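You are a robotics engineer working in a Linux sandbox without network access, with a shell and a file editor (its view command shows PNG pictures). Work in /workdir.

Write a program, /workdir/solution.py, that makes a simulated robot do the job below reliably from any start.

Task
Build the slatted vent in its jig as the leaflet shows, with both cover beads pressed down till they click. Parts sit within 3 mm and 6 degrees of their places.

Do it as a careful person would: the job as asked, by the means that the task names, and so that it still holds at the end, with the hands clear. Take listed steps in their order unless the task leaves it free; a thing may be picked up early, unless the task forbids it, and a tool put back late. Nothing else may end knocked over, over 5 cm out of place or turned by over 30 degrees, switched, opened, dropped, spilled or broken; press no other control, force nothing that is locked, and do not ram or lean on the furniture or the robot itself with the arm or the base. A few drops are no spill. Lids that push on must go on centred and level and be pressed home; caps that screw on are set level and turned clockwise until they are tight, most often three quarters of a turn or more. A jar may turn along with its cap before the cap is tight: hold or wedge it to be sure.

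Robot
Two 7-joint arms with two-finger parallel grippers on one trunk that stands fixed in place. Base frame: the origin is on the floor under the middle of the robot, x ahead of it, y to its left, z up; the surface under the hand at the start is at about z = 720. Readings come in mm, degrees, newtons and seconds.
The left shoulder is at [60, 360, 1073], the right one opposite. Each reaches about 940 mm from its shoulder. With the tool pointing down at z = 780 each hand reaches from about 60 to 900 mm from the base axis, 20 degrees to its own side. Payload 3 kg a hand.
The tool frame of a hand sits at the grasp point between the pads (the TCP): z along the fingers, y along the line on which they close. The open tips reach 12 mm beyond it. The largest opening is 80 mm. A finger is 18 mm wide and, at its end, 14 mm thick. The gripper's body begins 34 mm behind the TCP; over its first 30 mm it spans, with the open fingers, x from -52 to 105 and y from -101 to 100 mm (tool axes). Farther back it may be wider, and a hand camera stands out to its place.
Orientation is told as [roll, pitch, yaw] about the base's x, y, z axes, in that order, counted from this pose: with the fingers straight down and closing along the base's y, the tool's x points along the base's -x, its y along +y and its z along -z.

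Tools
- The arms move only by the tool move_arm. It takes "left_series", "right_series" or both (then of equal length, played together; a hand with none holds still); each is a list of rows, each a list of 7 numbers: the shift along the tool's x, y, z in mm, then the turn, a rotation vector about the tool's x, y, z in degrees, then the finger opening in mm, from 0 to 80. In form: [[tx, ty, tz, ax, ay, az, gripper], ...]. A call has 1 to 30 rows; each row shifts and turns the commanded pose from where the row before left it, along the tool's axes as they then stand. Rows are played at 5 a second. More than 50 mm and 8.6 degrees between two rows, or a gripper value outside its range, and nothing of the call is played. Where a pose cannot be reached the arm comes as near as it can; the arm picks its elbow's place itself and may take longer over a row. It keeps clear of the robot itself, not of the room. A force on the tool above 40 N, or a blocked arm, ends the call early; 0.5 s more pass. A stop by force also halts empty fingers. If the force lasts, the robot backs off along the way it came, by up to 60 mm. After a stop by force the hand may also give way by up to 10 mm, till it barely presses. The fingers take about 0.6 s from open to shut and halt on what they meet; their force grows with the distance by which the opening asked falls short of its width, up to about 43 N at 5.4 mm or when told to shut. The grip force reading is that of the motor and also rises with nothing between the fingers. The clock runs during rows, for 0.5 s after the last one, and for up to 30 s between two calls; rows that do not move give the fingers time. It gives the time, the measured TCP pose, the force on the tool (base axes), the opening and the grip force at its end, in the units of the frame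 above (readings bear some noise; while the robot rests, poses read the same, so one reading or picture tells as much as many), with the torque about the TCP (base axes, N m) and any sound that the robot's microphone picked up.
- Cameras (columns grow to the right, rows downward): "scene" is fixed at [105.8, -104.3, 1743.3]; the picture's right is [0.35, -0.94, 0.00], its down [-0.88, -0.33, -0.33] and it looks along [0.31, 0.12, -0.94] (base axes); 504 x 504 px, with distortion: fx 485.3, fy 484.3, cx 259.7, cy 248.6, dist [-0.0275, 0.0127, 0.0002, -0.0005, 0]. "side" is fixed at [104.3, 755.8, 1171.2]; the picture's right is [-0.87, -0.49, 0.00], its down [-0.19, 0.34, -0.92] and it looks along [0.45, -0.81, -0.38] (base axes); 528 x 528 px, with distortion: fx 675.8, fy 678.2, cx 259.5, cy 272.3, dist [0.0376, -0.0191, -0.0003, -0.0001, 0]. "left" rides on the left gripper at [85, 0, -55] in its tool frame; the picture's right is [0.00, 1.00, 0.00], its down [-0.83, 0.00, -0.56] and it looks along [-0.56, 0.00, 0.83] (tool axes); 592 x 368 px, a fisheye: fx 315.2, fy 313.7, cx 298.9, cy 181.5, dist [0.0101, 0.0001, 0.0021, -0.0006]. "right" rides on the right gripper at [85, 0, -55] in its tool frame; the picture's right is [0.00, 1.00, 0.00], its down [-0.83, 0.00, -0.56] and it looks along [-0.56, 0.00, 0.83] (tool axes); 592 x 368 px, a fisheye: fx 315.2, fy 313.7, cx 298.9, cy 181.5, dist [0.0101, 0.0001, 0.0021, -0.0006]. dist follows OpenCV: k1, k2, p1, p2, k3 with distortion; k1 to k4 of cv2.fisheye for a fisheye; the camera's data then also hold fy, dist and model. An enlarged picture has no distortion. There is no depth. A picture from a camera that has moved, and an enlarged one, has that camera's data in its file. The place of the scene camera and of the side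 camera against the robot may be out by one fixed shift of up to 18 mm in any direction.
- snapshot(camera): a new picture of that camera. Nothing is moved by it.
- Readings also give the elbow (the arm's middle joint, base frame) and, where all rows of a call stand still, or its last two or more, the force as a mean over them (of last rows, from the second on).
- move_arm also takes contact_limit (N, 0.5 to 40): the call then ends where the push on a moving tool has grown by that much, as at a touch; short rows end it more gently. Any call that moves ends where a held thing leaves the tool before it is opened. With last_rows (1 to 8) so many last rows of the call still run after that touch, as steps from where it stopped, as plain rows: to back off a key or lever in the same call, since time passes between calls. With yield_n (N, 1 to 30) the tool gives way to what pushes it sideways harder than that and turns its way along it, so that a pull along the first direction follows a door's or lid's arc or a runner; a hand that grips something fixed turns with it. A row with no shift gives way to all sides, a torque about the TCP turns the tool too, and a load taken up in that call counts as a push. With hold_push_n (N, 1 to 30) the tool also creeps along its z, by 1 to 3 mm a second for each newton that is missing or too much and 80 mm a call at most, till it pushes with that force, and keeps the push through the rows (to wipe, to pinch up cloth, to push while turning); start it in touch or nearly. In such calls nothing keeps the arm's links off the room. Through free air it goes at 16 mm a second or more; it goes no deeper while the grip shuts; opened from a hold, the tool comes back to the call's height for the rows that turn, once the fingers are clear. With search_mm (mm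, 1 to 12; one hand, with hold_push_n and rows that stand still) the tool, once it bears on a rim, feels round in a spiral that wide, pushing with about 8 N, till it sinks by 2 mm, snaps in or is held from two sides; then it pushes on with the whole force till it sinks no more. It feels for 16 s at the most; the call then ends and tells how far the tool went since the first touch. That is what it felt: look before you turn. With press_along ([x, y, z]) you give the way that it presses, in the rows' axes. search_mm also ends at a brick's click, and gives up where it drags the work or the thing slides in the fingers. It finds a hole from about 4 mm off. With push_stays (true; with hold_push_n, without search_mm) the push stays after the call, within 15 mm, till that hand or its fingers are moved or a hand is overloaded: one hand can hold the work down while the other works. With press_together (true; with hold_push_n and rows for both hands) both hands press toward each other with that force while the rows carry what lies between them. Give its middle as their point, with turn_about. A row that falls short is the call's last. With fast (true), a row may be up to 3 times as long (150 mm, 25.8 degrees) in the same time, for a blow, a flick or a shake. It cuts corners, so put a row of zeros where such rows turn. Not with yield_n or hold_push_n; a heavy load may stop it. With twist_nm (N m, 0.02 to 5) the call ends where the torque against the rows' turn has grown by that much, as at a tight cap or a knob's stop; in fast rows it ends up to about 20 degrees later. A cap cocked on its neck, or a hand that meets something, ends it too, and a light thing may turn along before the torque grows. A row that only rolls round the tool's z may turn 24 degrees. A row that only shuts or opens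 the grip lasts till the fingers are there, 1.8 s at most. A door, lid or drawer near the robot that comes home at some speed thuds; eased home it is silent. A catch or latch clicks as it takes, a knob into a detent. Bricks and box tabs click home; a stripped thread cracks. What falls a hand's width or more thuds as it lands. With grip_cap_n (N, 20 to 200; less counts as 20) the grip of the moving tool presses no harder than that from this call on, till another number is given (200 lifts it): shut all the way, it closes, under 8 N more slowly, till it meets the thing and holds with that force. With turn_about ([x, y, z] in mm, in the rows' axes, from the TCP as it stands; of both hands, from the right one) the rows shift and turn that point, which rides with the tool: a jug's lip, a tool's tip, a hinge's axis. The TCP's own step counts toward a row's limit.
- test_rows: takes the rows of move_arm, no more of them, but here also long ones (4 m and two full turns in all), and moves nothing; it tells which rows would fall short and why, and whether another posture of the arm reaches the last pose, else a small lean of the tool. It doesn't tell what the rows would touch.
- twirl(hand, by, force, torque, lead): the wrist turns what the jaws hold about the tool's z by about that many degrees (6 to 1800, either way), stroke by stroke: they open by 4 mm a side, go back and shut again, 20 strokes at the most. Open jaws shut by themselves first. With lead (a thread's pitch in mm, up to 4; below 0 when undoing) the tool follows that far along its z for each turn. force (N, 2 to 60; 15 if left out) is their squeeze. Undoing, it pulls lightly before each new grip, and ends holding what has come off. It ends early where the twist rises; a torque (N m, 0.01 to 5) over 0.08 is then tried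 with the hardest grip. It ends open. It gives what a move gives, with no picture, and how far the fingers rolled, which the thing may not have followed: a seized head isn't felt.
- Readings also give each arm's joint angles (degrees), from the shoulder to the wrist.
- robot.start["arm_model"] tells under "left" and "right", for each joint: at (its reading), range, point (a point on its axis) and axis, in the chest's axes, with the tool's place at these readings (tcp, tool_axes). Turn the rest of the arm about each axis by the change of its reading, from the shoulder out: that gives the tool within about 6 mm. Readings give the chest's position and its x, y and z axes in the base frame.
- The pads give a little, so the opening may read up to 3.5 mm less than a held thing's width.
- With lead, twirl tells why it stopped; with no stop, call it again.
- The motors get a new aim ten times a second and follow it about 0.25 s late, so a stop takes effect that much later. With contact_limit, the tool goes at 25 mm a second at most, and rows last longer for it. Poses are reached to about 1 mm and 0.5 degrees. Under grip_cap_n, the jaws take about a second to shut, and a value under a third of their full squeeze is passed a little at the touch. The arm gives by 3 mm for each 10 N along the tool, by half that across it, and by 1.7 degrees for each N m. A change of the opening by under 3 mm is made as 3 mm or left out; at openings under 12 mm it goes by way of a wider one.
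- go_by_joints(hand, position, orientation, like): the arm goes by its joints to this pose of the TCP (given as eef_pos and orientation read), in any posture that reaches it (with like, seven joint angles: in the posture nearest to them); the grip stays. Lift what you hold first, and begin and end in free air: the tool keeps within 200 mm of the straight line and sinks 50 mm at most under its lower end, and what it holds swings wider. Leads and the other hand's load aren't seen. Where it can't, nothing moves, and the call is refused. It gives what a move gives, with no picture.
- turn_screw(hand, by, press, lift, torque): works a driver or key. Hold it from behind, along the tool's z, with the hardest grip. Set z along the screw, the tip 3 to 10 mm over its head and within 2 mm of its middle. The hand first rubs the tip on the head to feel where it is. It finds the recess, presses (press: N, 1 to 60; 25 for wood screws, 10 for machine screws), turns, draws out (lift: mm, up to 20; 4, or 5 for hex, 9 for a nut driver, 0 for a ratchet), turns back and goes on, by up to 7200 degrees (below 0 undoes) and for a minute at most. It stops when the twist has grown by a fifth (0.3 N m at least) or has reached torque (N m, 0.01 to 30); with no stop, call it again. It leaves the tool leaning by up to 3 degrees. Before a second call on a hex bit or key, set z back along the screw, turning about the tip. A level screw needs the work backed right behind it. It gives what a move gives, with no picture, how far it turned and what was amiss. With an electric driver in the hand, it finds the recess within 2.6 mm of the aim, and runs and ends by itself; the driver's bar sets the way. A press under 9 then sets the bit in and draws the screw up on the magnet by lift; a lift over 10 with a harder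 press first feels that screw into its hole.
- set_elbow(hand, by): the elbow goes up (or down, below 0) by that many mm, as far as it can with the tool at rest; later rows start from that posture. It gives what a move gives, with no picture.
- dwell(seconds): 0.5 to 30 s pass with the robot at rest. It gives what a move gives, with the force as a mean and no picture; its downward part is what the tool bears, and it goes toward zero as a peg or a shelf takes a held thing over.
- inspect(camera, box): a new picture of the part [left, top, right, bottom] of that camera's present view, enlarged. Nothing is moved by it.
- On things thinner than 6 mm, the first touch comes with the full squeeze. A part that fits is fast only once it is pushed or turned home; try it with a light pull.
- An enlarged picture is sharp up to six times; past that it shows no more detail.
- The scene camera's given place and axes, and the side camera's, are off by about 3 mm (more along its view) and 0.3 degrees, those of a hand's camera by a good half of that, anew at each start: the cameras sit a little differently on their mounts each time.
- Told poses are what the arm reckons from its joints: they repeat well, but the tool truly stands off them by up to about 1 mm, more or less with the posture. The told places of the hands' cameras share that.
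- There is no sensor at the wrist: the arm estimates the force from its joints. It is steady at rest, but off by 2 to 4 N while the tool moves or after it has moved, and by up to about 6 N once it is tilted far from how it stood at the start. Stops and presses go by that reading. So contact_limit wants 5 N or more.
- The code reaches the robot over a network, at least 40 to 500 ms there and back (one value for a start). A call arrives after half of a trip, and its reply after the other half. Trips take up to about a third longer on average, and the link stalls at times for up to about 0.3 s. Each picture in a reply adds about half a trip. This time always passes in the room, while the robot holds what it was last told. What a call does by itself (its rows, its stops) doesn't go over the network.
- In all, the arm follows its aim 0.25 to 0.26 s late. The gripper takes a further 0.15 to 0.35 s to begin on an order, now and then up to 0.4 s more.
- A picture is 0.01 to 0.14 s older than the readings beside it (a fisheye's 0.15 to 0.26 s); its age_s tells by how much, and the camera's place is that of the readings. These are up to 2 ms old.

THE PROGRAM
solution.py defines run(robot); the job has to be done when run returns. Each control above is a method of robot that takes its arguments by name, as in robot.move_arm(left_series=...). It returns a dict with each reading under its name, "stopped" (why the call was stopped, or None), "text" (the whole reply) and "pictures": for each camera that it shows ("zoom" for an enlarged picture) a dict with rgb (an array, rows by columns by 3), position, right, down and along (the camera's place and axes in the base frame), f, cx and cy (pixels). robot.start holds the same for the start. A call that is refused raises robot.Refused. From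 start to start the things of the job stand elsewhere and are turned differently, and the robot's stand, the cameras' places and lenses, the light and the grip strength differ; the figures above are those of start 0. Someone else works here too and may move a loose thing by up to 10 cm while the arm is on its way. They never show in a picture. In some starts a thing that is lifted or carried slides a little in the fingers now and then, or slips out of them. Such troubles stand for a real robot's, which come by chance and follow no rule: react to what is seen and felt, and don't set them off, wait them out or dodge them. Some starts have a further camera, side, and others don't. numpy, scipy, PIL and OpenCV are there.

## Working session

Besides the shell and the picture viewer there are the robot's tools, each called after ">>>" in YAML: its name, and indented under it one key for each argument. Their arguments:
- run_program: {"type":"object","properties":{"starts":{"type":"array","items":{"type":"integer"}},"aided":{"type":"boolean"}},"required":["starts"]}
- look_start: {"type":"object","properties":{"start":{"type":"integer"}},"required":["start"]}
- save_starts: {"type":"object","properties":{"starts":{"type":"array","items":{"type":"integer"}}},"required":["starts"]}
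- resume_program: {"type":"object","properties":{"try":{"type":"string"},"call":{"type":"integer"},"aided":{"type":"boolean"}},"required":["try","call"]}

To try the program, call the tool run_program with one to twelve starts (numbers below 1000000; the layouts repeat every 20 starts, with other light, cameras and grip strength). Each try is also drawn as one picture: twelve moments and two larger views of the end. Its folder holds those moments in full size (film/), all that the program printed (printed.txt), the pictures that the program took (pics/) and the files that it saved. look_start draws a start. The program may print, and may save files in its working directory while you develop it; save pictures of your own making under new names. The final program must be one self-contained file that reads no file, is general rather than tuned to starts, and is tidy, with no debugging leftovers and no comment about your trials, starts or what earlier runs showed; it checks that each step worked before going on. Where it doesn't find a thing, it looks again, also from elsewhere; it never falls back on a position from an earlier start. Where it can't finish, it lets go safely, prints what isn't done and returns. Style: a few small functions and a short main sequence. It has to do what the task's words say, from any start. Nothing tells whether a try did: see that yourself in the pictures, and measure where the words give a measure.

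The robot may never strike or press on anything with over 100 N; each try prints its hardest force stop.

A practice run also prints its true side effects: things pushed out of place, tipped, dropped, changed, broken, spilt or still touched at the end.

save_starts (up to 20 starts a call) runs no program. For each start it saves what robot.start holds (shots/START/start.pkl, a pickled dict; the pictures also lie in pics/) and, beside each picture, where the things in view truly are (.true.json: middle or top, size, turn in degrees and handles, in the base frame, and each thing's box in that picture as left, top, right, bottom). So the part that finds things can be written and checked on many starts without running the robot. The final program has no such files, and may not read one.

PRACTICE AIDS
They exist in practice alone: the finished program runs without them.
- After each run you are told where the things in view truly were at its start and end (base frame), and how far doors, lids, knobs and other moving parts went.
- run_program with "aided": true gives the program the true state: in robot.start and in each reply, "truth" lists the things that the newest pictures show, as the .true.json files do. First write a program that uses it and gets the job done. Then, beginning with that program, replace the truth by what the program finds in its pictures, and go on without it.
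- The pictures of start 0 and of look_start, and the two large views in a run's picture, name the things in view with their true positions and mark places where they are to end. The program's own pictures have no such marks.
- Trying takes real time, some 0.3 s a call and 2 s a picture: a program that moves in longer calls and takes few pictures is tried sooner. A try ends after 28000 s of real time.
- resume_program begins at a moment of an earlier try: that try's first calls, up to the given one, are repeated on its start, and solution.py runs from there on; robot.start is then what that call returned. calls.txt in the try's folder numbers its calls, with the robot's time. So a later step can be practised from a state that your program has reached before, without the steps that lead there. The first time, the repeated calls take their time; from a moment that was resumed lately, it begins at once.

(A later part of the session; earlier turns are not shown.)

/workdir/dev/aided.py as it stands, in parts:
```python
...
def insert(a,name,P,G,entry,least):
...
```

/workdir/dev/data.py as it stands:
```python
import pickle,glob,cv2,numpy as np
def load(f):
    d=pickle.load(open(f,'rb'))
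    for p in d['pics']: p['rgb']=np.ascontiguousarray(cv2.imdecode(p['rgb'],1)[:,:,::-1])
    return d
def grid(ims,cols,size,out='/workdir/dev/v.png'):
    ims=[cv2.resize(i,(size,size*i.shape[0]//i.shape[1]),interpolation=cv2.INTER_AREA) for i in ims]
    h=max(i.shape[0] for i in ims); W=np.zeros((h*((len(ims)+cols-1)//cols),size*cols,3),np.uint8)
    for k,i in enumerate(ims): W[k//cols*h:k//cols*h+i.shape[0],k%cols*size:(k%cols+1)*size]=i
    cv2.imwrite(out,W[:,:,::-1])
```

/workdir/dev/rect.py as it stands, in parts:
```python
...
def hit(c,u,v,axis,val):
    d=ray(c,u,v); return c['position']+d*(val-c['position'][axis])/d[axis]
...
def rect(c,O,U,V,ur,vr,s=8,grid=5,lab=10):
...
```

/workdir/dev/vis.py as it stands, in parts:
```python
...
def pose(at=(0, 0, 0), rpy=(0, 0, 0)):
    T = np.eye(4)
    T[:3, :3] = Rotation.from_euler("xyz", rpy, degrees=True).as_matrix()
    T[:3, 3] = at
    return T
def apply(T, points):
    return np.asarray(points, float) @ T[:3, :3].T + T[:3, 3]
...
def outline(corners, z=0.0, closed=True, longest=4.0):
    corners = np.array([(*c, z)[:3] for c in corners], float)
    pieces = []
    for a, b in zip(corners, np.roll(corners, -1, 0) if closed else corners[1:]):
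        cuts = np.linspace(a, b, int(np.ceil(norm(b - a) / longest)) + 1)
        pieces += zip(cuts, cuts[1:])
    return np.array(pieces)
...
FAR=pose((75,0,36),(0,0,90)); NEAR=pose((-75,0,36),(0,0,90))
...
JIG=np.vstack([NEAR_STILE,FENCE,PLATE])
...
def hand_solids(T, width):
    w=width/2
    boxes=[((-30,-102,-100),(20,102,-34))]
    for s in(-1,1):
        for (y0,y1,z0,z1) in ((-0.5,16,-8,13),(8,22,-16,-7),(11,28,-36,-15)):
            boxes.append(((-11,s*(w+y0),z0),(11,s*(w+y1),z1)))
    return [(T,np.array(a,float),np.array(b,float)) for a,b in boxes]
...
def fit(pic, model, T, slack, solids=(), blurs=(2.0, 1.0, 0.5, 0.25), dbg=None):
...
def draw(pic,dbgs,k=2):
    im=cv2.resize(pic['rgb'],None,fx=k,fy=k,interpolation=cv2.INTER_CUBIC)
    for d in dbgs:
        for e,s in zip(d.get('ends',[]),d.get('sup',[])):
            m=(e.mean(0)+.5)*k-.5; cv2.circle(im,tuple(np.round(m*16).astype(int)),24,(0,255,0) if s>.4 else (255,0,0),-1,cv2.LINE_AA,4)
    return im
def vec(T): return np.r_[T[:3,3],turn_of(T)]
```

View /workdir/dev/v.png

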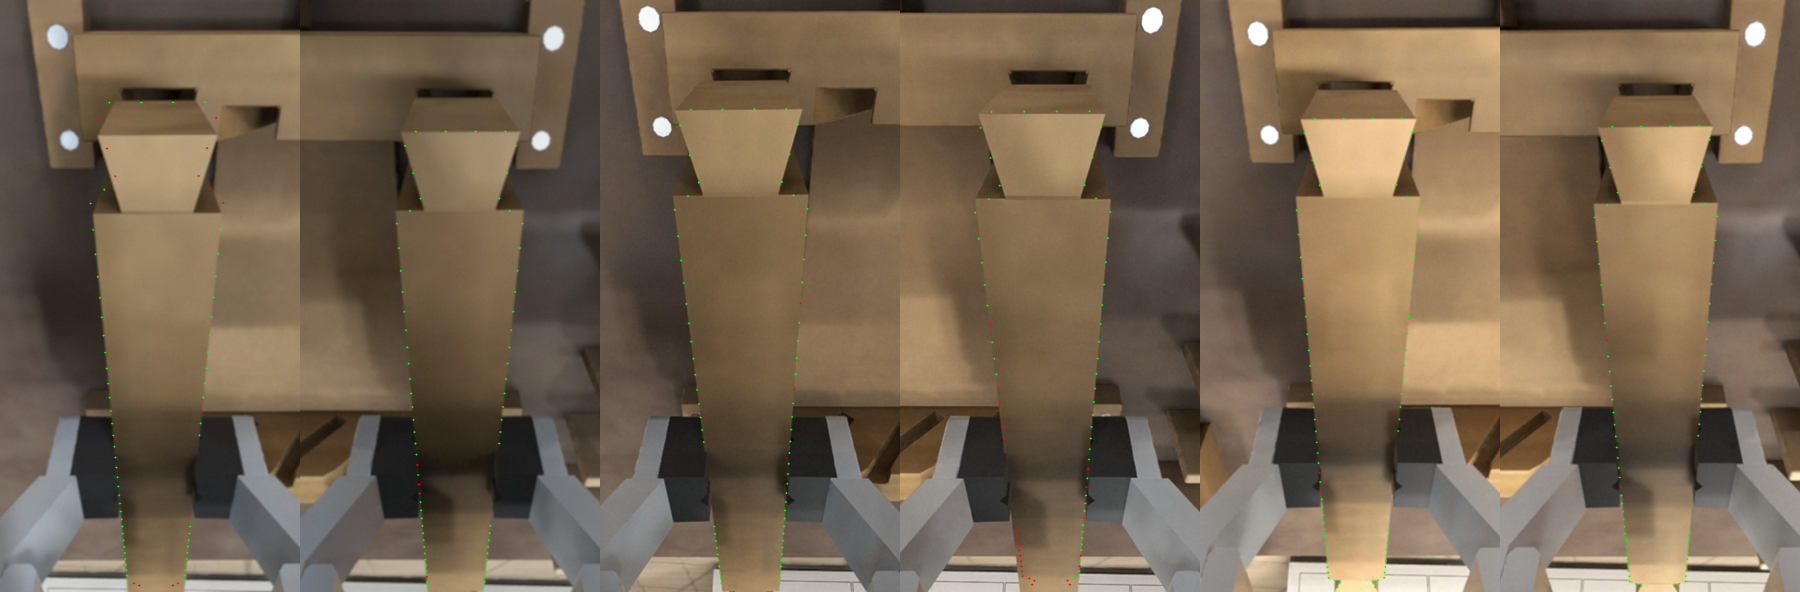

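```bash
cd /workdir/dev; cat > t3.py <<'E'
import sys; sys.path.insert(0,'/workdir/dev')
from data import *; from vis import *
ims=[]
for f in ['009_start0/d001_survey','009_start1/d001_survey','009_start5/d001_survey','009_start0/d002_hover_stile','009_start4/d007_hover_rail','009_start6/d016_hover_slat']:
    d=load('/workdir/runs/'+f+'.pkl'); p=d['pics'][1]
    print(f,d['w'],p['f'],p['cx'],p['cy'],apply(inv(d['T']),p['position']),[np.round(d['T'][:3,:3].T@p[k],4) for k in('right','down','along')])
    x=0 if d['w']>70 else 90
    ims.append(cv2.resize(p['rgb'][392:592,x:x+200],None,fx=3,fy=3,interpolation=cv2.INTER_CUBIC))
grid(ims,3,600)
E
python t3.py; python - <<'E'
import pickle,numpy as np
for s in range(20):
    r=pickle.load(open(f'/workdir/shots/{s}/start.pkl','rb'))
    print(s,r['chest position'] if 'chest position' in r else [k for k in r if 'chest' in k],np.round(r['left_eef_pos']),np.round(r['right_eef_pos']),list(r['pictures']),np.round(r['pictures']['scene']['position']),r['pictures']['scene']['rgb'].shape,r['pictures']['left']['rgb'].shape,round(r['pictures']['left']['f']),round(r['pictures']['left']['cx']),round(r['pictures']['left']['cy']))
E
```

```text
009_start0/d001_survey 80.1 400.6 302.0 299.0 [ 85.59638643   1.29625424 -55.1485118 ] [array([-3.e-04,  1.e+00,  6.e-04]), array([-8.265e-01,  1.000e-04, -5.630e-01]), array([-5.630e-01, -7.000e-04,  8.265e-01])]
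009_start1/d001_survey 79.9 400.6 302.0 299.0 [ 85.1960829   -0.73833871 -55.34828195] [array([ 3.0e-04,  1.0e+00, -2.2e-03]), array([-0.8258, -0.0009, -0.5639]), array([-0.5639,  0.0021,  0.8258])]
009_start5/d001_survey 80.2 400.6 302.0 299.0 [ 84.79538055   0.11577019 -55.75894578] [array([ 9.e-04,  1.e+00, -5.e-04]), array([-8.265e-01,  4.000e-04, -5.630e-01]), array([-0.563 ,  0.0009,  0.8265])]
009_start0/d002_hover_stile 32.3 400.6 302.0 299.0 [ 85.85015481  -0.68020286 -55.05014299] [array([1.5e-03, 1.0e+00, 3.0e-04]), array([-0.8269,  0.0014, -0.5625]), array([-5.625e-01,  6.000e-04,  8.269e-01])]
009_start4/d007_hover_rail 30.4 400.6 302.0 299.0 [ 85.1  -0.3 -55.6] [array([-4.0e-04,  1.0e+00,  1.5e-03]), array([-8.272e-01,  6.000e-04, -5.619e-01]), array([-0.5619, -0.0015,  0.8272])]
009_start6/d016_hover_slat 18.0 400.6 302.0 299.0 [ 84.19952269   0.25131182 -54.80052209] [array([ 1.e-04,  1.e+00, -6.e-04]), array([-8.270e-01, -3.000e-04, -5.623e-01]), array([-5.623e-01,  7.000e-04,  8.270e-01])]
0 [0.1, -0.0, 1073.0] [ 533.  335. 1001.] [ 585. -144. 1054.] ['scene', 'right', 'left', 'side'] [ 106. -104. 1743.] (504, 504, 3) (368, 592, 3) 315 299 182
1 [-0.1, -0.1, 1072.8] [ 494.  171. 1079.] [ 521. -224. 1018.] ['scene', 'right', 'left', 'side'] [ 243. -234. 1754.] (504, 504, 3) (368, 592, 3) 315 299 182
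2 [-0.0, 0.1, 1073.2] [ 478.  358. 1066.] [ 642. -127.  988.] ['scene', 'right', 'left', 'side'] [ 235.   92. 1742.] (504, 504, 3) (368, 592, 3) 315 299 182
3 [0.1, -0.0, 1073.0] [ 619.  284. 1006.] [ 609. -224. 1046.] ['scene', 'right', 'left', 'side'] [ 192.   54. 1693.] (504, 504, 3) (368, 592, 3) 315 299 182
4 [-0.1, 0.1, 1072.9] [ 531.  327. 1047.] [ 662. -196. 1067.] ['scene', 'right', 'left', 'side'] [ 229.  -54. 1733.] (504, 504, 3) (368, 592, 3) 315 299 182
5 [0.1, -0.2, 1072.9] [ 557.  257. 1090.] [ 584. -221. 1012.] ['scene', 'right', 'left', 'side'] [ 734.  117. 1744.] (504, 504, 3) (368, 592, 3) 315 299 182
6 [0.1, -0.1, 1073.0] [ 614.  316. 1030.] [ 497. -214.  994.] ['scene', 'right', 'left', 'side'] [  29.  194. 2066.] (504, 504, 3) (368, 592, 3) 315 299 182
7 [-0.0, 0.1, 1072.9] [ 588.  357. 1088.] [ 631. -190.  992.] ['scene', 'right', 'left', 'side'] [ 220.  -33. 1719.] (504, 504, 3) (368, 592, 3) 315 299 182
8 [-0.1, -0.2, 1073.0] [ 457.  254. 1095.] [ 676. -153. 1021.] ['scene', 'right', 'left', 'side'] [ 552.  185. 1773.] (504, 504, 3) (368, 592, 3) 315 299 182
9 [-0.1, -0.1, 1073.0] [ 463.  302. 1053.] [ 604. -176. 1089.] ['scene', 'right', 'left', 'side'] [ 314.  -26. 1791.] (504, 504, 3) (368, 592, 3) 315 299 182
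10 [-0.1, -0.2, 1072.9] [ 445.  299. 1056.] [ 555. -121. 1064.] ['scene', 'right', 'left', 'side'] [ 161. -266. 2040.] (504, 504, 3) (368, 592, 3) 315 299 182
11 [0.0, 0.1, 1073.1] [ 439.  284. 1089.] [ 484.  -40. 1042.] ['scene', 'right', 'left', 'side'] [ 743.   50. 1758.] (504, 504, 3) (368, 592, 3) 315 299 182
12 [-0.1, 0.1, 1072.9] [ 571.  258. 1075.] [ 545. -169. 1087.] ['scene', 'right', 'left', 'side'] [ 284.   23. 1776.] (504, 504, 3) (368, 592, 3) 315 299 182
13 [0.1, 0.1, 1073.2] [ 591.  296. 1070.] [ 609. -257. 1059.] ['scene', 'right', 'left', 'side'] [ 310.   -7. 1730.] (504, 504, 3) (368, 592, 3) 315 299 182
14 [0.1, -0.0, 1073.0] [ 586.  370. 1067.] [ 515. -102. 1074.] ['scene', 'right', 'left', 'side'] [ 179.  166. 1737.] (504, 504, 3) (368, 592, 3) 315 299 182
15 [-0.1, -0.2, 1073.1] [ 462.  243. 1034.] [ 661. -189. 1074.] ['scene', 'right', 'left', 'side'] [ 309.  397. 2015.] (504, 504, 3) (368, 592, 3) 315 299 182
16 [-0.1, -0.2, 1072.9] [516. 208. 994.] [ 633. -200. 1075.] ['scene', 'right', 'left', 'side'] [ 194.  -36. 1729.] (504, 504, 3) (368, 592, 3) 315 299 182
17 [0.1, 0.2, 1072.9] [ 542.  305. 1078.] [ 547. -256. 1068.] ['scene', 'right', 'left', 'side'] [  79.  -38. 1720.] (504, 504, 3) (368, 592, 3) 315 299 182
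18 [-0.1, -0.0, 1072.9] [458. 375. 988.] [ 509.  -90. 1017.] ['scene', 'right', 'left', 'side'] [ 502.  108. 1758.] (504, 504, 3) (368, 592, 3) 315 299 182
19 [-0.0, 0.2, 1072.9] [ 481.  460. 1010.] [ 618. -129. 1044.] ['scene', 'right', 'left', 'side'] [ 376.  168. 1752.] (504, 504, 3) (368, 592, 3) 315 299 182
```

View /workdir/dev/v.png

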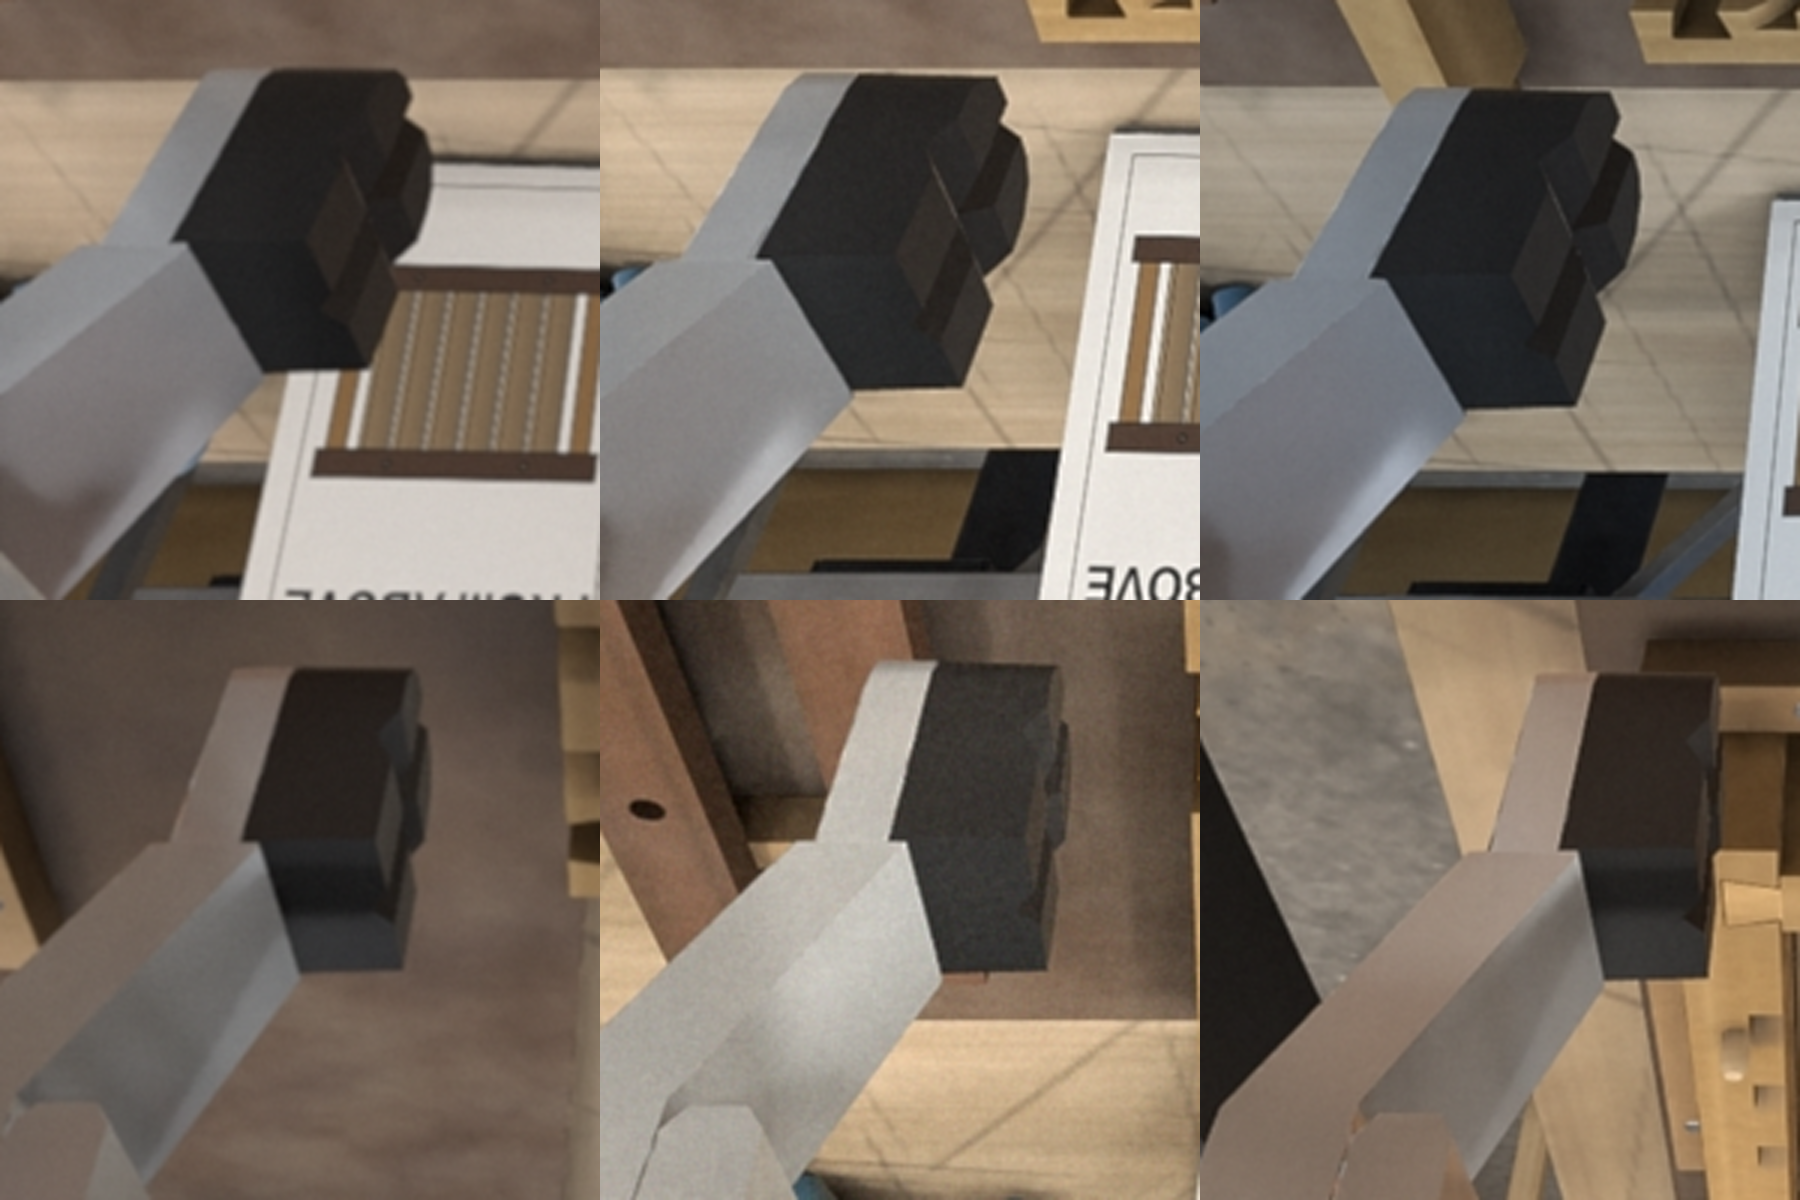

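```bash
cd /workdir/dev; cat > t4.py <<'E'
import sys; sys.path.insert(0,'/workdir/dev')
from data import *; from vis import *
import rect
np.set_printoptions(precision=2,suppress=True,linewidth=200)
def tool_pic(d):
    p=dict(d['pics'][1]); T=d['T']; p['position']=apply(inv(T),p['position'])
    for k in('right','down','along'): p[k]=T[:3,:3].T@p[k]
    return p
for f,x0,ox,oy,pts in [('009_start0/d001_survey',0,0,0,[(172,242),(272,72),(188,243),(263,373),(368,368)]),('009_start0/d002_hover_stile',90,0,600,[(243,840),(293,672),(260,843),(300,971),(403,969)]),
   ('009_start1/d001_survey',0,600,0,[(756,259),(858,75),(772,260),(851,391),(963,385)]),('009_start4/d007_hover_rail',90,600,600,[(889,839),(938,662),(906,843),(942,971),(1047,971)])]:
    d=load('/workdir/runs/'+f+'.pkl'); p=tool_pic(d)
    for (u,v),x in zip(pts,(9,9,9,-9,-9)):
        q=rect.hit(p,(u-ox+.5)/3-.5+x0,(v-oy+.5)/3-.5+392,0,x); q[1]=-q[1]-d['w']/2; print(q,end=' ')
    print()
E
python t4.py
```

```text
[ 9.    9.6  -6.68] [9.   9.09 7.97] [ 9.    8.46 -6.75] [-9.    8.88 -6.36] [-9.    0.84 -5.97] 
[ 9.   11.83 -6.21] [ 9.   11.8   8.34] [ 9.   10.59 -6.43] [-9.   10.75 -5.91] [-9.    2.72 -5.74] 
[ 9.   11.67 -8.38] [ 9.   11.62  7.12] [ 9.   10.55 -8.45] [-9.   10.86 -8.14] [-9.    2.46 -7.71] 
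[ 9.    9.22 -7.08] [9.   9.02 8.26] [ 9.    7.97 -7.38] [-9.    8.11 -6.76] [-9.   -0.04 -6.75] 
```

```bash
cd /workdir/dev; cat >> vis.py <<'E'
def finger_edges(width,a=10.5,b=9.4,zt=8.0,z0=-6.9,z1=-6.6):
    lines=[[(9,a,z0+1),(9,a,zt-2)],[(8,b,z0),(-8,b,z0)],[(9,2.5,zt),(9,a-1,zt)],[(-9,2.5,z1),(-9,b-1,z1)]]
    one=np.vstack([outline(l,closed=False,longest=2.5) for l in lines])+[0,width/2,0]
    return np.vstack([one,one*[1,-1,1]])
def corrected(pic,T,C):
    M=T@inv(C)@inv(T); p=dict(pic); p['position']=apply(M,pic['position'])
    for k in('right','down','along'): p[k]=M[:3,:3]@pic[k]
    return p
E
cat > t5.py <<'E'
import sys; sys.path.insert(0,'/workdir/dev')
from data import *; from vis import *
np.set_printoptions(precision=2,suppress=True,linewidth=200)
BO={0:(460,40),1:(510,-10),2:(510,90),4:(510,40),5:(610,-10),6:(460,-10)}
ims=[]
def cal(d,g=None):
    p=d['pics'][1]; T=d['T']; best=None
    m=finger_edges(d['w'])
    T2,q=fit(p,m,T,[3,3,3,.17,.17,.17],blurs=(3,2,1,.5,.25,.15),dbg=g)
    return inv(T)@T2,q
for s,b in BO.items():
    F=pose((b[0]-60,b[1],737))
    for hand in('left','right'):
      for f in sorted(glob.glob(f'/workdir/runs/009_start{s}/d*survey.pkl')+glob.glob(f'/workdir/runs/009_start{s}/d0[0-2]*hover*.pkl')):
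        d=load(f); p=d['pics'][1]; g={}
        if d['hand']!=hand or ('slat' in f and 'd016' not in f): continue
        C,q=cal(d,g)
        out=''
        if 'survey' in f and int(f.split('/d')[-1][:3])<12:
            sol=hand_solids(d['T'],d['w'])+[(F@NEAR,np.array([-125,-10,-36.]),np.array([125,10,0.]))]
            if 'd001' not in f: sol+=[(F@FAR,np.array([-125,-10,-36.]),np.array([125,10,0.]))]
            T,q2=fit(corrected(p,d['T'],C),JIG,F,[3,3,3,.5,.5,.5],sol); out=vec(inv(F)@T)
        print(s,hand[0],f.split('/')[-1][:10],'%4.1f'%d['w'],vec(C),'%.2f'%np.nanmean(q),out)
        if 'd001' in f: ims.append(draw(p,[g],3)[1170:1620])
grid(ims,1,1500)
E
python t5.py
```

```text
0 l d001_surve 80.1 [-2.46 -0.91  1.97  0.04 -0.1  -0.04] 0.84 [-1.72  0.04  2.06  0.1   0.07  0.18]
0 l d002_hover 32.3 [ 3.45 -0.32 -1.05  0.1   0.01 -0.05] 0.59 
0 l d016_hover 18.0 [-5.87 -2.12  4.38 -0.01 -0.09 -0.02] 0.58 
0 l d040_surve 20.0 [-5.97 -1.54  4.48 -0.03 -0.   -0.  ] 0.74 
0 r d006_surve 80.1 [-2.5   0.56  0.71  0.02 -0.07 -0.01] 0.86 [-2.11 -0.07  2.57 -0.03  0.12 -0.04]
0 r d007_hover 29.9 [-5.7   0.82  1.7   0.04 -0.04 -0.02] 0.66 
0 r d011_surve 30.4 [-4.38  0.97  2.26 -0.06  0.02  0.08] 0.69 [-3.55 -0.56  4.12 -0.13  0.03  0.04]
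0 r d012_hover 30.4 [-4.34  0.59  2.19 -0.07 -0.    0.03] 0.73 
0 r d051_surve  0.0 [-0.59  3.3  -0.45  0.06  0.   -0.1 ] 0.62 
1 l d016_hover 17.8 [-5.49 -0.58  4.97  0.   -0.07  0.01] 0.53 
1 l d040_surve 20.0 [-5.63 -0.65  4.11 -0.02 -0.02 -0.01] 0.67 
1 r d001_surve 79.9 [-0.21 -1.56 -1.2  -0.05 -0.06  0.04] 0.84 [-4.13 -0.1   1.6  -0.12  0.46  0.15]
1 r d002_hover 32.6 [-1.98 -0.8   0.7   0.15 -0.05 -0.06] 0.66 
1 r d006_surve 34.0 [-1.38 -1.15 -0.05  0.07  0.01 -0.07] 0.66 [-1.89  0.09  2.49 -0.04  0.65  0.  ]
1 r d007_hover 30.0 [-2.28 -1.05 -0.07  0.01 -0.04 -0.01] 0.70 
1 r d011_surve 30.3 [-1.72 -1.29  0.43  0.05  0.01 -0.05] 0.69 [-2.08 -0.19  3.06  0.21  0.77 -0.04]
1 r d012_hover 30.3 [-1.95 -1.9   0.28  0.07 -0.   -0.07] 0.71 
1 r d051_surve  0.0 [ 2.9   1.56 -2.8   0.05  0.01 -0.07] 0.61 
2 l d001_surve 79.9 [-2.51  0.83  2.28  0.05 -0.08 -0.02] 0.87 [-1.99 -0.49  2.06 -0.09  0.05  0.08]
2 l d002_hover 32.1 [-3.89  0.93  3.74  0.06  0.   -0.05] 0.69 
2 l d016_hover 18.1 [-7.13  1.4   4.85  0.14 -0.06 -0.09] 0.56 
2 l d040_surve 20.0 [-6.42  1.16  3.77 -0.02 -0.04 -0.02] 0.67 
2 r d006_surve 79.9 [-2.2   1.26  4.23 -0.14 -0.08  0.06] 0.85 [-2.22  0.19  2.42  0.05  0.16  0.21]
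2 r d007_hover 29.7 [-5.04  0.97  4.32 -0.04 -0.01 -0.  ] 0.71 
2 r d011_surve 30.2 [-3.28  1.05  4.51 -0.06 -0.    0.01] 0.70 [-3.17 -0.08  3.53  0.39  0.12  0.24]
2 r d012_hover 30.2 [-4.18  0.97  3.81 -0.06 -0.02  0.02] 0.76 
2 r d051_surve  0.0 [ 0.21  3.33  0.45  0.02  0.04 -0.05] 0.60 
4 l d001_surve 80.0 [-2.44  0.04  2.32 -0.01 -0.07  0.01] 0.81 [-2.57 -0.66  1.75 -0.1   0.16 -0.04]
4 l d002_hover 32.4 [-3.97  1.08  3.7   0.05 -0.07  0.  ] 0.70 
4 l d016_hover 18.0 [-6.43  0.75  4.87  0.03 -0.04  0.01] 0.73 
4 l d040_surve 20.0 [-6.56  0.68  4.47  0.08 -0.04 -0.01] 0.71 
4 r d006_surve 80.0 [-1.07  0.62  0.59 -0.07 -0.06  0.05] 0.85 [-2.17 -0.11  1.78  0.01  0.22  0.08]
4 r d007_hover 30.4 [-3.3   0.3   1.8   0.08 -0.08 -0.05] 0.66 
4 r d011_surve 30.4 [-3.44  0.25  1.51 -0.04 -0.03  0.01] 0.70 [-0.95 -0.03  2.81 -0.01  0.46 -0.05]
4 r d012_hover 30.4 [-2.87  0.19  1.52 -0.02 -0.09  0.02] 0.66 
4 r d051_surve  0.0 [ 1.23  2.2  -1.65  0.04  0.   -0.06] 0.58 
5 l d016_hover 17.5 [-3.63 -1.38  2.12 -0.02 -0.09  0.01] 0.56 
5 l d040_surve 20.1 [-4.69 -0.99  2.23  0.02 -0.02 -0.02] 0.64 
5 r d001_surve 80.2 [-1.43  0.57 -2.5   0.06 -0.04  0.03] 0.86 [-2.64  0.64  2.07  0.06 -0.   -0.01]
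5 r d002_hover 31.9 [-2.18 -0.68 -1.51  0.03 -0.03  0.  ] 0.66 
5 r d006_surve 33.8 [-1.87  0.68 -1.61  0.09 -0.   -0.06] 0.65 [-3.79  0.5   2.88 -0.06  0.22  0.12]
5 r d007_hover 30.0 [-3.14  0.57 -1.56 -0.01 -0.09  0.03] 0.67 
5 r d011_surve 30.4 [-1.65  1.01 -1.47  0.06  0.01 -0.04] 0.65 [-3.3  -0.55  2.55 -0.41  0.25 -0.08]
5 r d012_hover 30.4 [-3.12  0.45 -1.87  0.   -0.07  0.02] 0.67 
5 r d051_surve  0.0 [ 1.41 -2.03 -4.39  0.01  0.02  0.  ] 0.62 
6 l d016_hover 18.0 [-7.4  -0.66  3.44 -0.08 -0.06  0.05] 0.57 
6 l d040_surve 20.0 [-5.9  -1.13  3.8  -0.05  0.    0.04] 0.72 
6 r d001_surve 80.1 [-0.67 -0.01  1.96  0.07 -0.06 -0.03] 0.78 [-0.66  0.64  2.26  0.26 -0.17  0.1 ]
6 r d002_hover 32.3 [-2.58  0.18  3.18 -0.01 -0.03 -0.02] 0.79 
6 r d006_surve 34.1 [-2.64 -0.17  2.97  0.02 -0.05 -0.03] 0.73 [-2.24  0.14  4.04  0.02 -0.02  0.2 ]
6 r d007_hover 29.9 [-3.46 -0.05  3.05  0.06 -0.08 -0.09] 0.68 
6 r d011_surve 30.4 [-2.72 -0.04  3.22 -0.05 -0.05  0.06] 0.71 [-2.56  0.43  4.05 -0.2   0.01  0.06]
6 r d012_hover 30.4 [-2.73 -0.48  3.28  0.02  0.01 -0.01] 0.79 
6 r d051_surve  0.0 [ 1.66  2.51 -0.03  0.06  0.02 -0.1 ] 0.63 
```

```bash
cd /workdir/dev; sed -i 's/a=10.5,b=9.4,zt=8.0,z0=-6.9,z1=-6.6/a=9.1,b=8.0,zt=8.0,z0=-6.9,z1=-6.6/' vis.py; sed -i "s/if 'd001' in f: ims.append(draw(p,\[g\],3)\[1170:1620\])/if 'd001' in f: ims.append(draw(p,[g],3)[1170:1620]); print('      res',g['res']*g['mm'])/" t5.py; python t5.py | grep -v d051 | cut -c1-220
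```

```text
0 l d001_surve 80.1 [-0.3  -0.85  0.58  0.05  0.01 -0.08] 0.94 [ 0.8   0.01  0.66  0.1  -0.03  0.14]
      res [ 0.04  0.03  0.03  0.07  0.11 -0.01  0.01  0.02  0.01  0.03  0.13  0.14  0.04  0.08  0.11  0.09  0.04 -0.03 -0.02 -0.07 -0.06 -0.08 -0.06 -0.04 -0.04 -0.06 -0.01 -0.04 -0.02  0.03  0.01  0.02 -0.18
 -0.11]
0 l d002_hover 32.3 [ 0.29 -2.7   0.59  0.07  0.01 -0.06] 0.94 
0 l d016_hover 18.0 [ 0.32 -1.96  0.84  0.04  0.03 -0.06] 0.93 
0 l d040_surve 20.0 [-1.   -1.39  0.48 -0.08  0.01  0.  ] 0.87 
0 r d006_surve 80.1 [-0.36  0.53 -0.66  0.03  0.04 -0.03] 0.89 [ 0.39 -0.02  1.2  -0.01  0.02 -0.06]
0 r d007_hover 29.9 [-0.78  0.77 -0.96  0.04  0.01 -0.03] 0.98 
0 r d011_surve 30.4 [-0.47  0.96 -0.82 -0.13  0.02  0.11] 0.89 [ 0.33 -0.78  1.01 -0.2   0.05  0.07]
0 r d012_hover 30.4 [-0.4   0.54 -0.82 -0.14  0.03  0.05] 0.86 
1 l d016_hover 17.8 [ 0.85 -0.54  1.37 -0.01  0.    0.04] 0.91 
1 l d040_surve 20.0 [ 0.41 -0.62  0.66 -0.02  0.05 -0.02] 0.91 
1 r d001_surve 79.9 [ 1.92 -1.54 -2.5  -0.04  0.03 -0.  ] 0.93 [-1.67 -0.08  0.29 -0.1   0.37  0.1 ]
      res [ 0.04  0.05  0.05  0.06  0.07  0.07  0.04  0.04  0.04  0.02  0.05  0.03  0.07  0.09  0.08  0.08 -0.04 -0.08 -0.08 -0.08 -0.08 -0.03 -0.08 -0.06 -0.07 -0.08 -0.06 -0.02 -0.02  0.04 -0.01 -0.11 -0.23
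 -0.16]
1 r d002_hover 32.6 [ 2.39 -0.74 -1.81  0.01 -0.01  0.01] 0.96 
1 r d006_surve 34.0 [ 2.16 -1.1  -2.77  0.08  0.03 -0.08] 0.94 [-1.42  0.11  0.13 -0.    0.51  0.04]
1 r d007_hover 30.0 [ 2.47 -0.98 -2.62  0.06  0.02 -0.05] 0.98 
1 r d011_surve 30.3 [ 2.08 -1.24 -2.51  0.05  0.03 -0.04] 0.96 [-1.42 -0.16  0.2   0.06  0.49  0.08]
1 r d012_hover 30.3 [ 1.85 -1.84 -2.64  0.06  0.02 -0.06] 0.97 
2 l d001_surve 79.9 [-0.37  0.79  0.88  0.05  0.03 -0.07] 0.90 [ 0.51 -0.44  0.66 -0.09 -0.05  0.03]
      res [ 0.04  0.01  0.08  0.07  0.09 -0.01  0.    0.05  0.07  0.    0.08  0.19 -0.08 -0.08  0.19  0.2   0.2  -0.   -0.01 -0.03 -0.02 -0.04 -0.06 -0.05 -0.03  0.   -0.03  0.   -0.    0.05  0.07  0.03 -0.15
 -0.1 ]
2 l d002_hover 32.1 [-0.07  0.87  0.7   0.06  0.   -0.06] 0.97 
2 l d016_hover 18.1 [-0.54  1.32  1.27 -0.01 -0.02  0.02] 0.89 
2 l d040_surve 20.0 [-0.46  1.07  0.37 -0.02  0.05 -0.03] 0.86 
2 r d006_surve 79.9 [-0.06  1.21  2.79 -0.12  0.02  0.03] 0.92 [0.26 0.28 0.97 0.07 0.07 0.18]
2 r d007_hover 29.7 [-0.06  0.9   1.5  -0.08  0.02  0.04] 0.94 
2 r d011_surve 30.2 [ 0.67  0.97  1.34 -0.09  0.03  0.02] 0.93 [ 0.86 -0.13  0.31  0.37  0.09  0.25]
2 r d012_hover 30.2 [ 0.63  0.89  1.03 -0.04  0.03 -0.01] 0.91 
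4 l d001_surve 80.0 [-0.29  0.04  0.91  0.03  0.01 -0.07] 0.97 [-0.15 -0.52  0.32 -0.06  0.08 -0.12]
      res [ 0.08  0.05  0.06  0.08  0.08  0.03  0.05  0.06  0.02  0.06  0.08  0.06  0.06  0.09  0.16  0.11  0.    0.02  0.01 -0.   -0.01 -0.02 -0.04 -0.03  0.01  0.    0.03  0.01  0.03 -0.03  0.08  0.11 -0.08
 -0.03]
4 l d002_hover 32.4 [ 0.83  1.    1.01 -0.   -0.01 -0.01] 0.97 
4 l d016_hover 18.0 [ 0.72  0.64  0.96 -0.02  0.02  0.  ] 0.91 
4 l d040_surve 20.0 [ 0.16  0.54  0.71 -0.02  0.   -0.02] 0.90 
4 r d006_surve 80.0 [ 1.11  0.59 -0.76 -0.06  0.02  0.01] 0.94 [ 0.27 -0.04  0.4   0.03  0.17  0.05]
4 r d007_hover 30.4 [ 0.07  0.68 -0.05 -0.02 -0.07  0.02] 0.57 
4 r d011_surve 30.4 [ 1.35  0.2  -1.11 -0.06  0.02  0.03] 0.97 [ 0.53  0.    0.39 -0.06  0.14  0.08]
4 r d012_hover 30.4 [ 1.69  0.15 -1.11  0.01 -0.   -0.02] 0.97 
5 l d016_hover 17.5 [ 2.53 -1.29 -1.37 -0.02  0.01  0.02] 0.94 
5 l d040_surve 20.1 [ 1.62 -0.93 -1.14 -0.03  0.02  0.  ] 0.96 
5 r d001_surve 80.2 [ 0.87  0.55 -3.74  0.07 -0.02 -0.05] 0.92 [-0.25  0.69  0.81  0.07 -0.03 -0.09]
      res [ 0.07  0.07  0.06  0.08  0.09 -0.    0.08  0.08  0.04  0.03  0.05  0.04  0.15  0.18  0.17  0.05 -0.05 -0.12 -0.12 -0.13 -0.12 -0.06 -0.02 -0.04 -0.07 -0.08 -0.09 -0.08 -0.13 -0.02 -0.08 -0.24 -0.15
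 -0.01]
5 r d002_hover 31.9 [ 1.52 -0.69 -4.31  0.06 -0.02 -0.  ] 0.96 
5 r d006_surve 33.8 [ 1.68  0.65 -4.28  0.07  0.01 -0.06] 0.94 [-0.19  0.49  0.22 -0.05  0.21  0.12]
5 r d007_hover 30.0 [ 1.52  0.56 -4.07  0.08 -0.   -0.05] 0.98 
5 r d011_surve 30.4 [ 2.14  0.99 -4.38  0.06 -0.01 -0.04] 0.91 [ 0.43 -0.53 -0.38 -0.41  0.27 -0.08]
5 r d012_hover 30.4 [ 1.57  0.44 -4.34  0.05  0.   -0.01] 0.98 
6 l d016_hover 18.0 [-1.05 -0.59 -0.05 -0.07  0.03  0.06] 0.91 
6 l d040_surve 20.0 [-0.95 -1.07 -0.11 -0.09  0.02  0.06] 0.94 
6 r d001_surve 80.1 [ 1.41 -0.06  0.52 -0.02 -0.02 -0.01] 0.96 [ 1.57  0.34  0.81  0.16 -0.22  0.12]
      res [ 0.02  0.03  0.04  0.03  0.06 -0.02 -0.05  0.02  0.05  0.04  0.06  0.04  0.06  0.1   0.11 -0.03 -0.09 -0.07 -0.07 -0.04 -0.06 -0.08 -0.03 -0.03 -0.05 -0.03 -0.05 -0.04 -0.04 -0.02 -0.02 -0.13 -0.1
 -0.05]
6 r d002_hover 32.3 [ 2.5   0.27  0.4   0.05  0.01 -0.01] 0.96 
6 r d006_surve 34.1 [ 0.96 -0.17  0.13  0.06 -0.01 -0.04] 0.97 [ 1.53  0.24  1.21  0.05 -0.06  0.18]
6 r d007_hover 29.9 [ 1.35 -0.02  0.26  0.01  0.01 -0.01] 0.97 
6 r d011_surve 30.4 [ 1.31 -0.06  0.22 -0.01 -0.01 -0.  ] 0.96 [ 1.61  0.55  1.04 -0.15 -0.03  0.  ]
6 r d012_hover 30.4 [ 1.65 -0.48  0.32  0.02 -0.02 -0.01] 0.96 
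```

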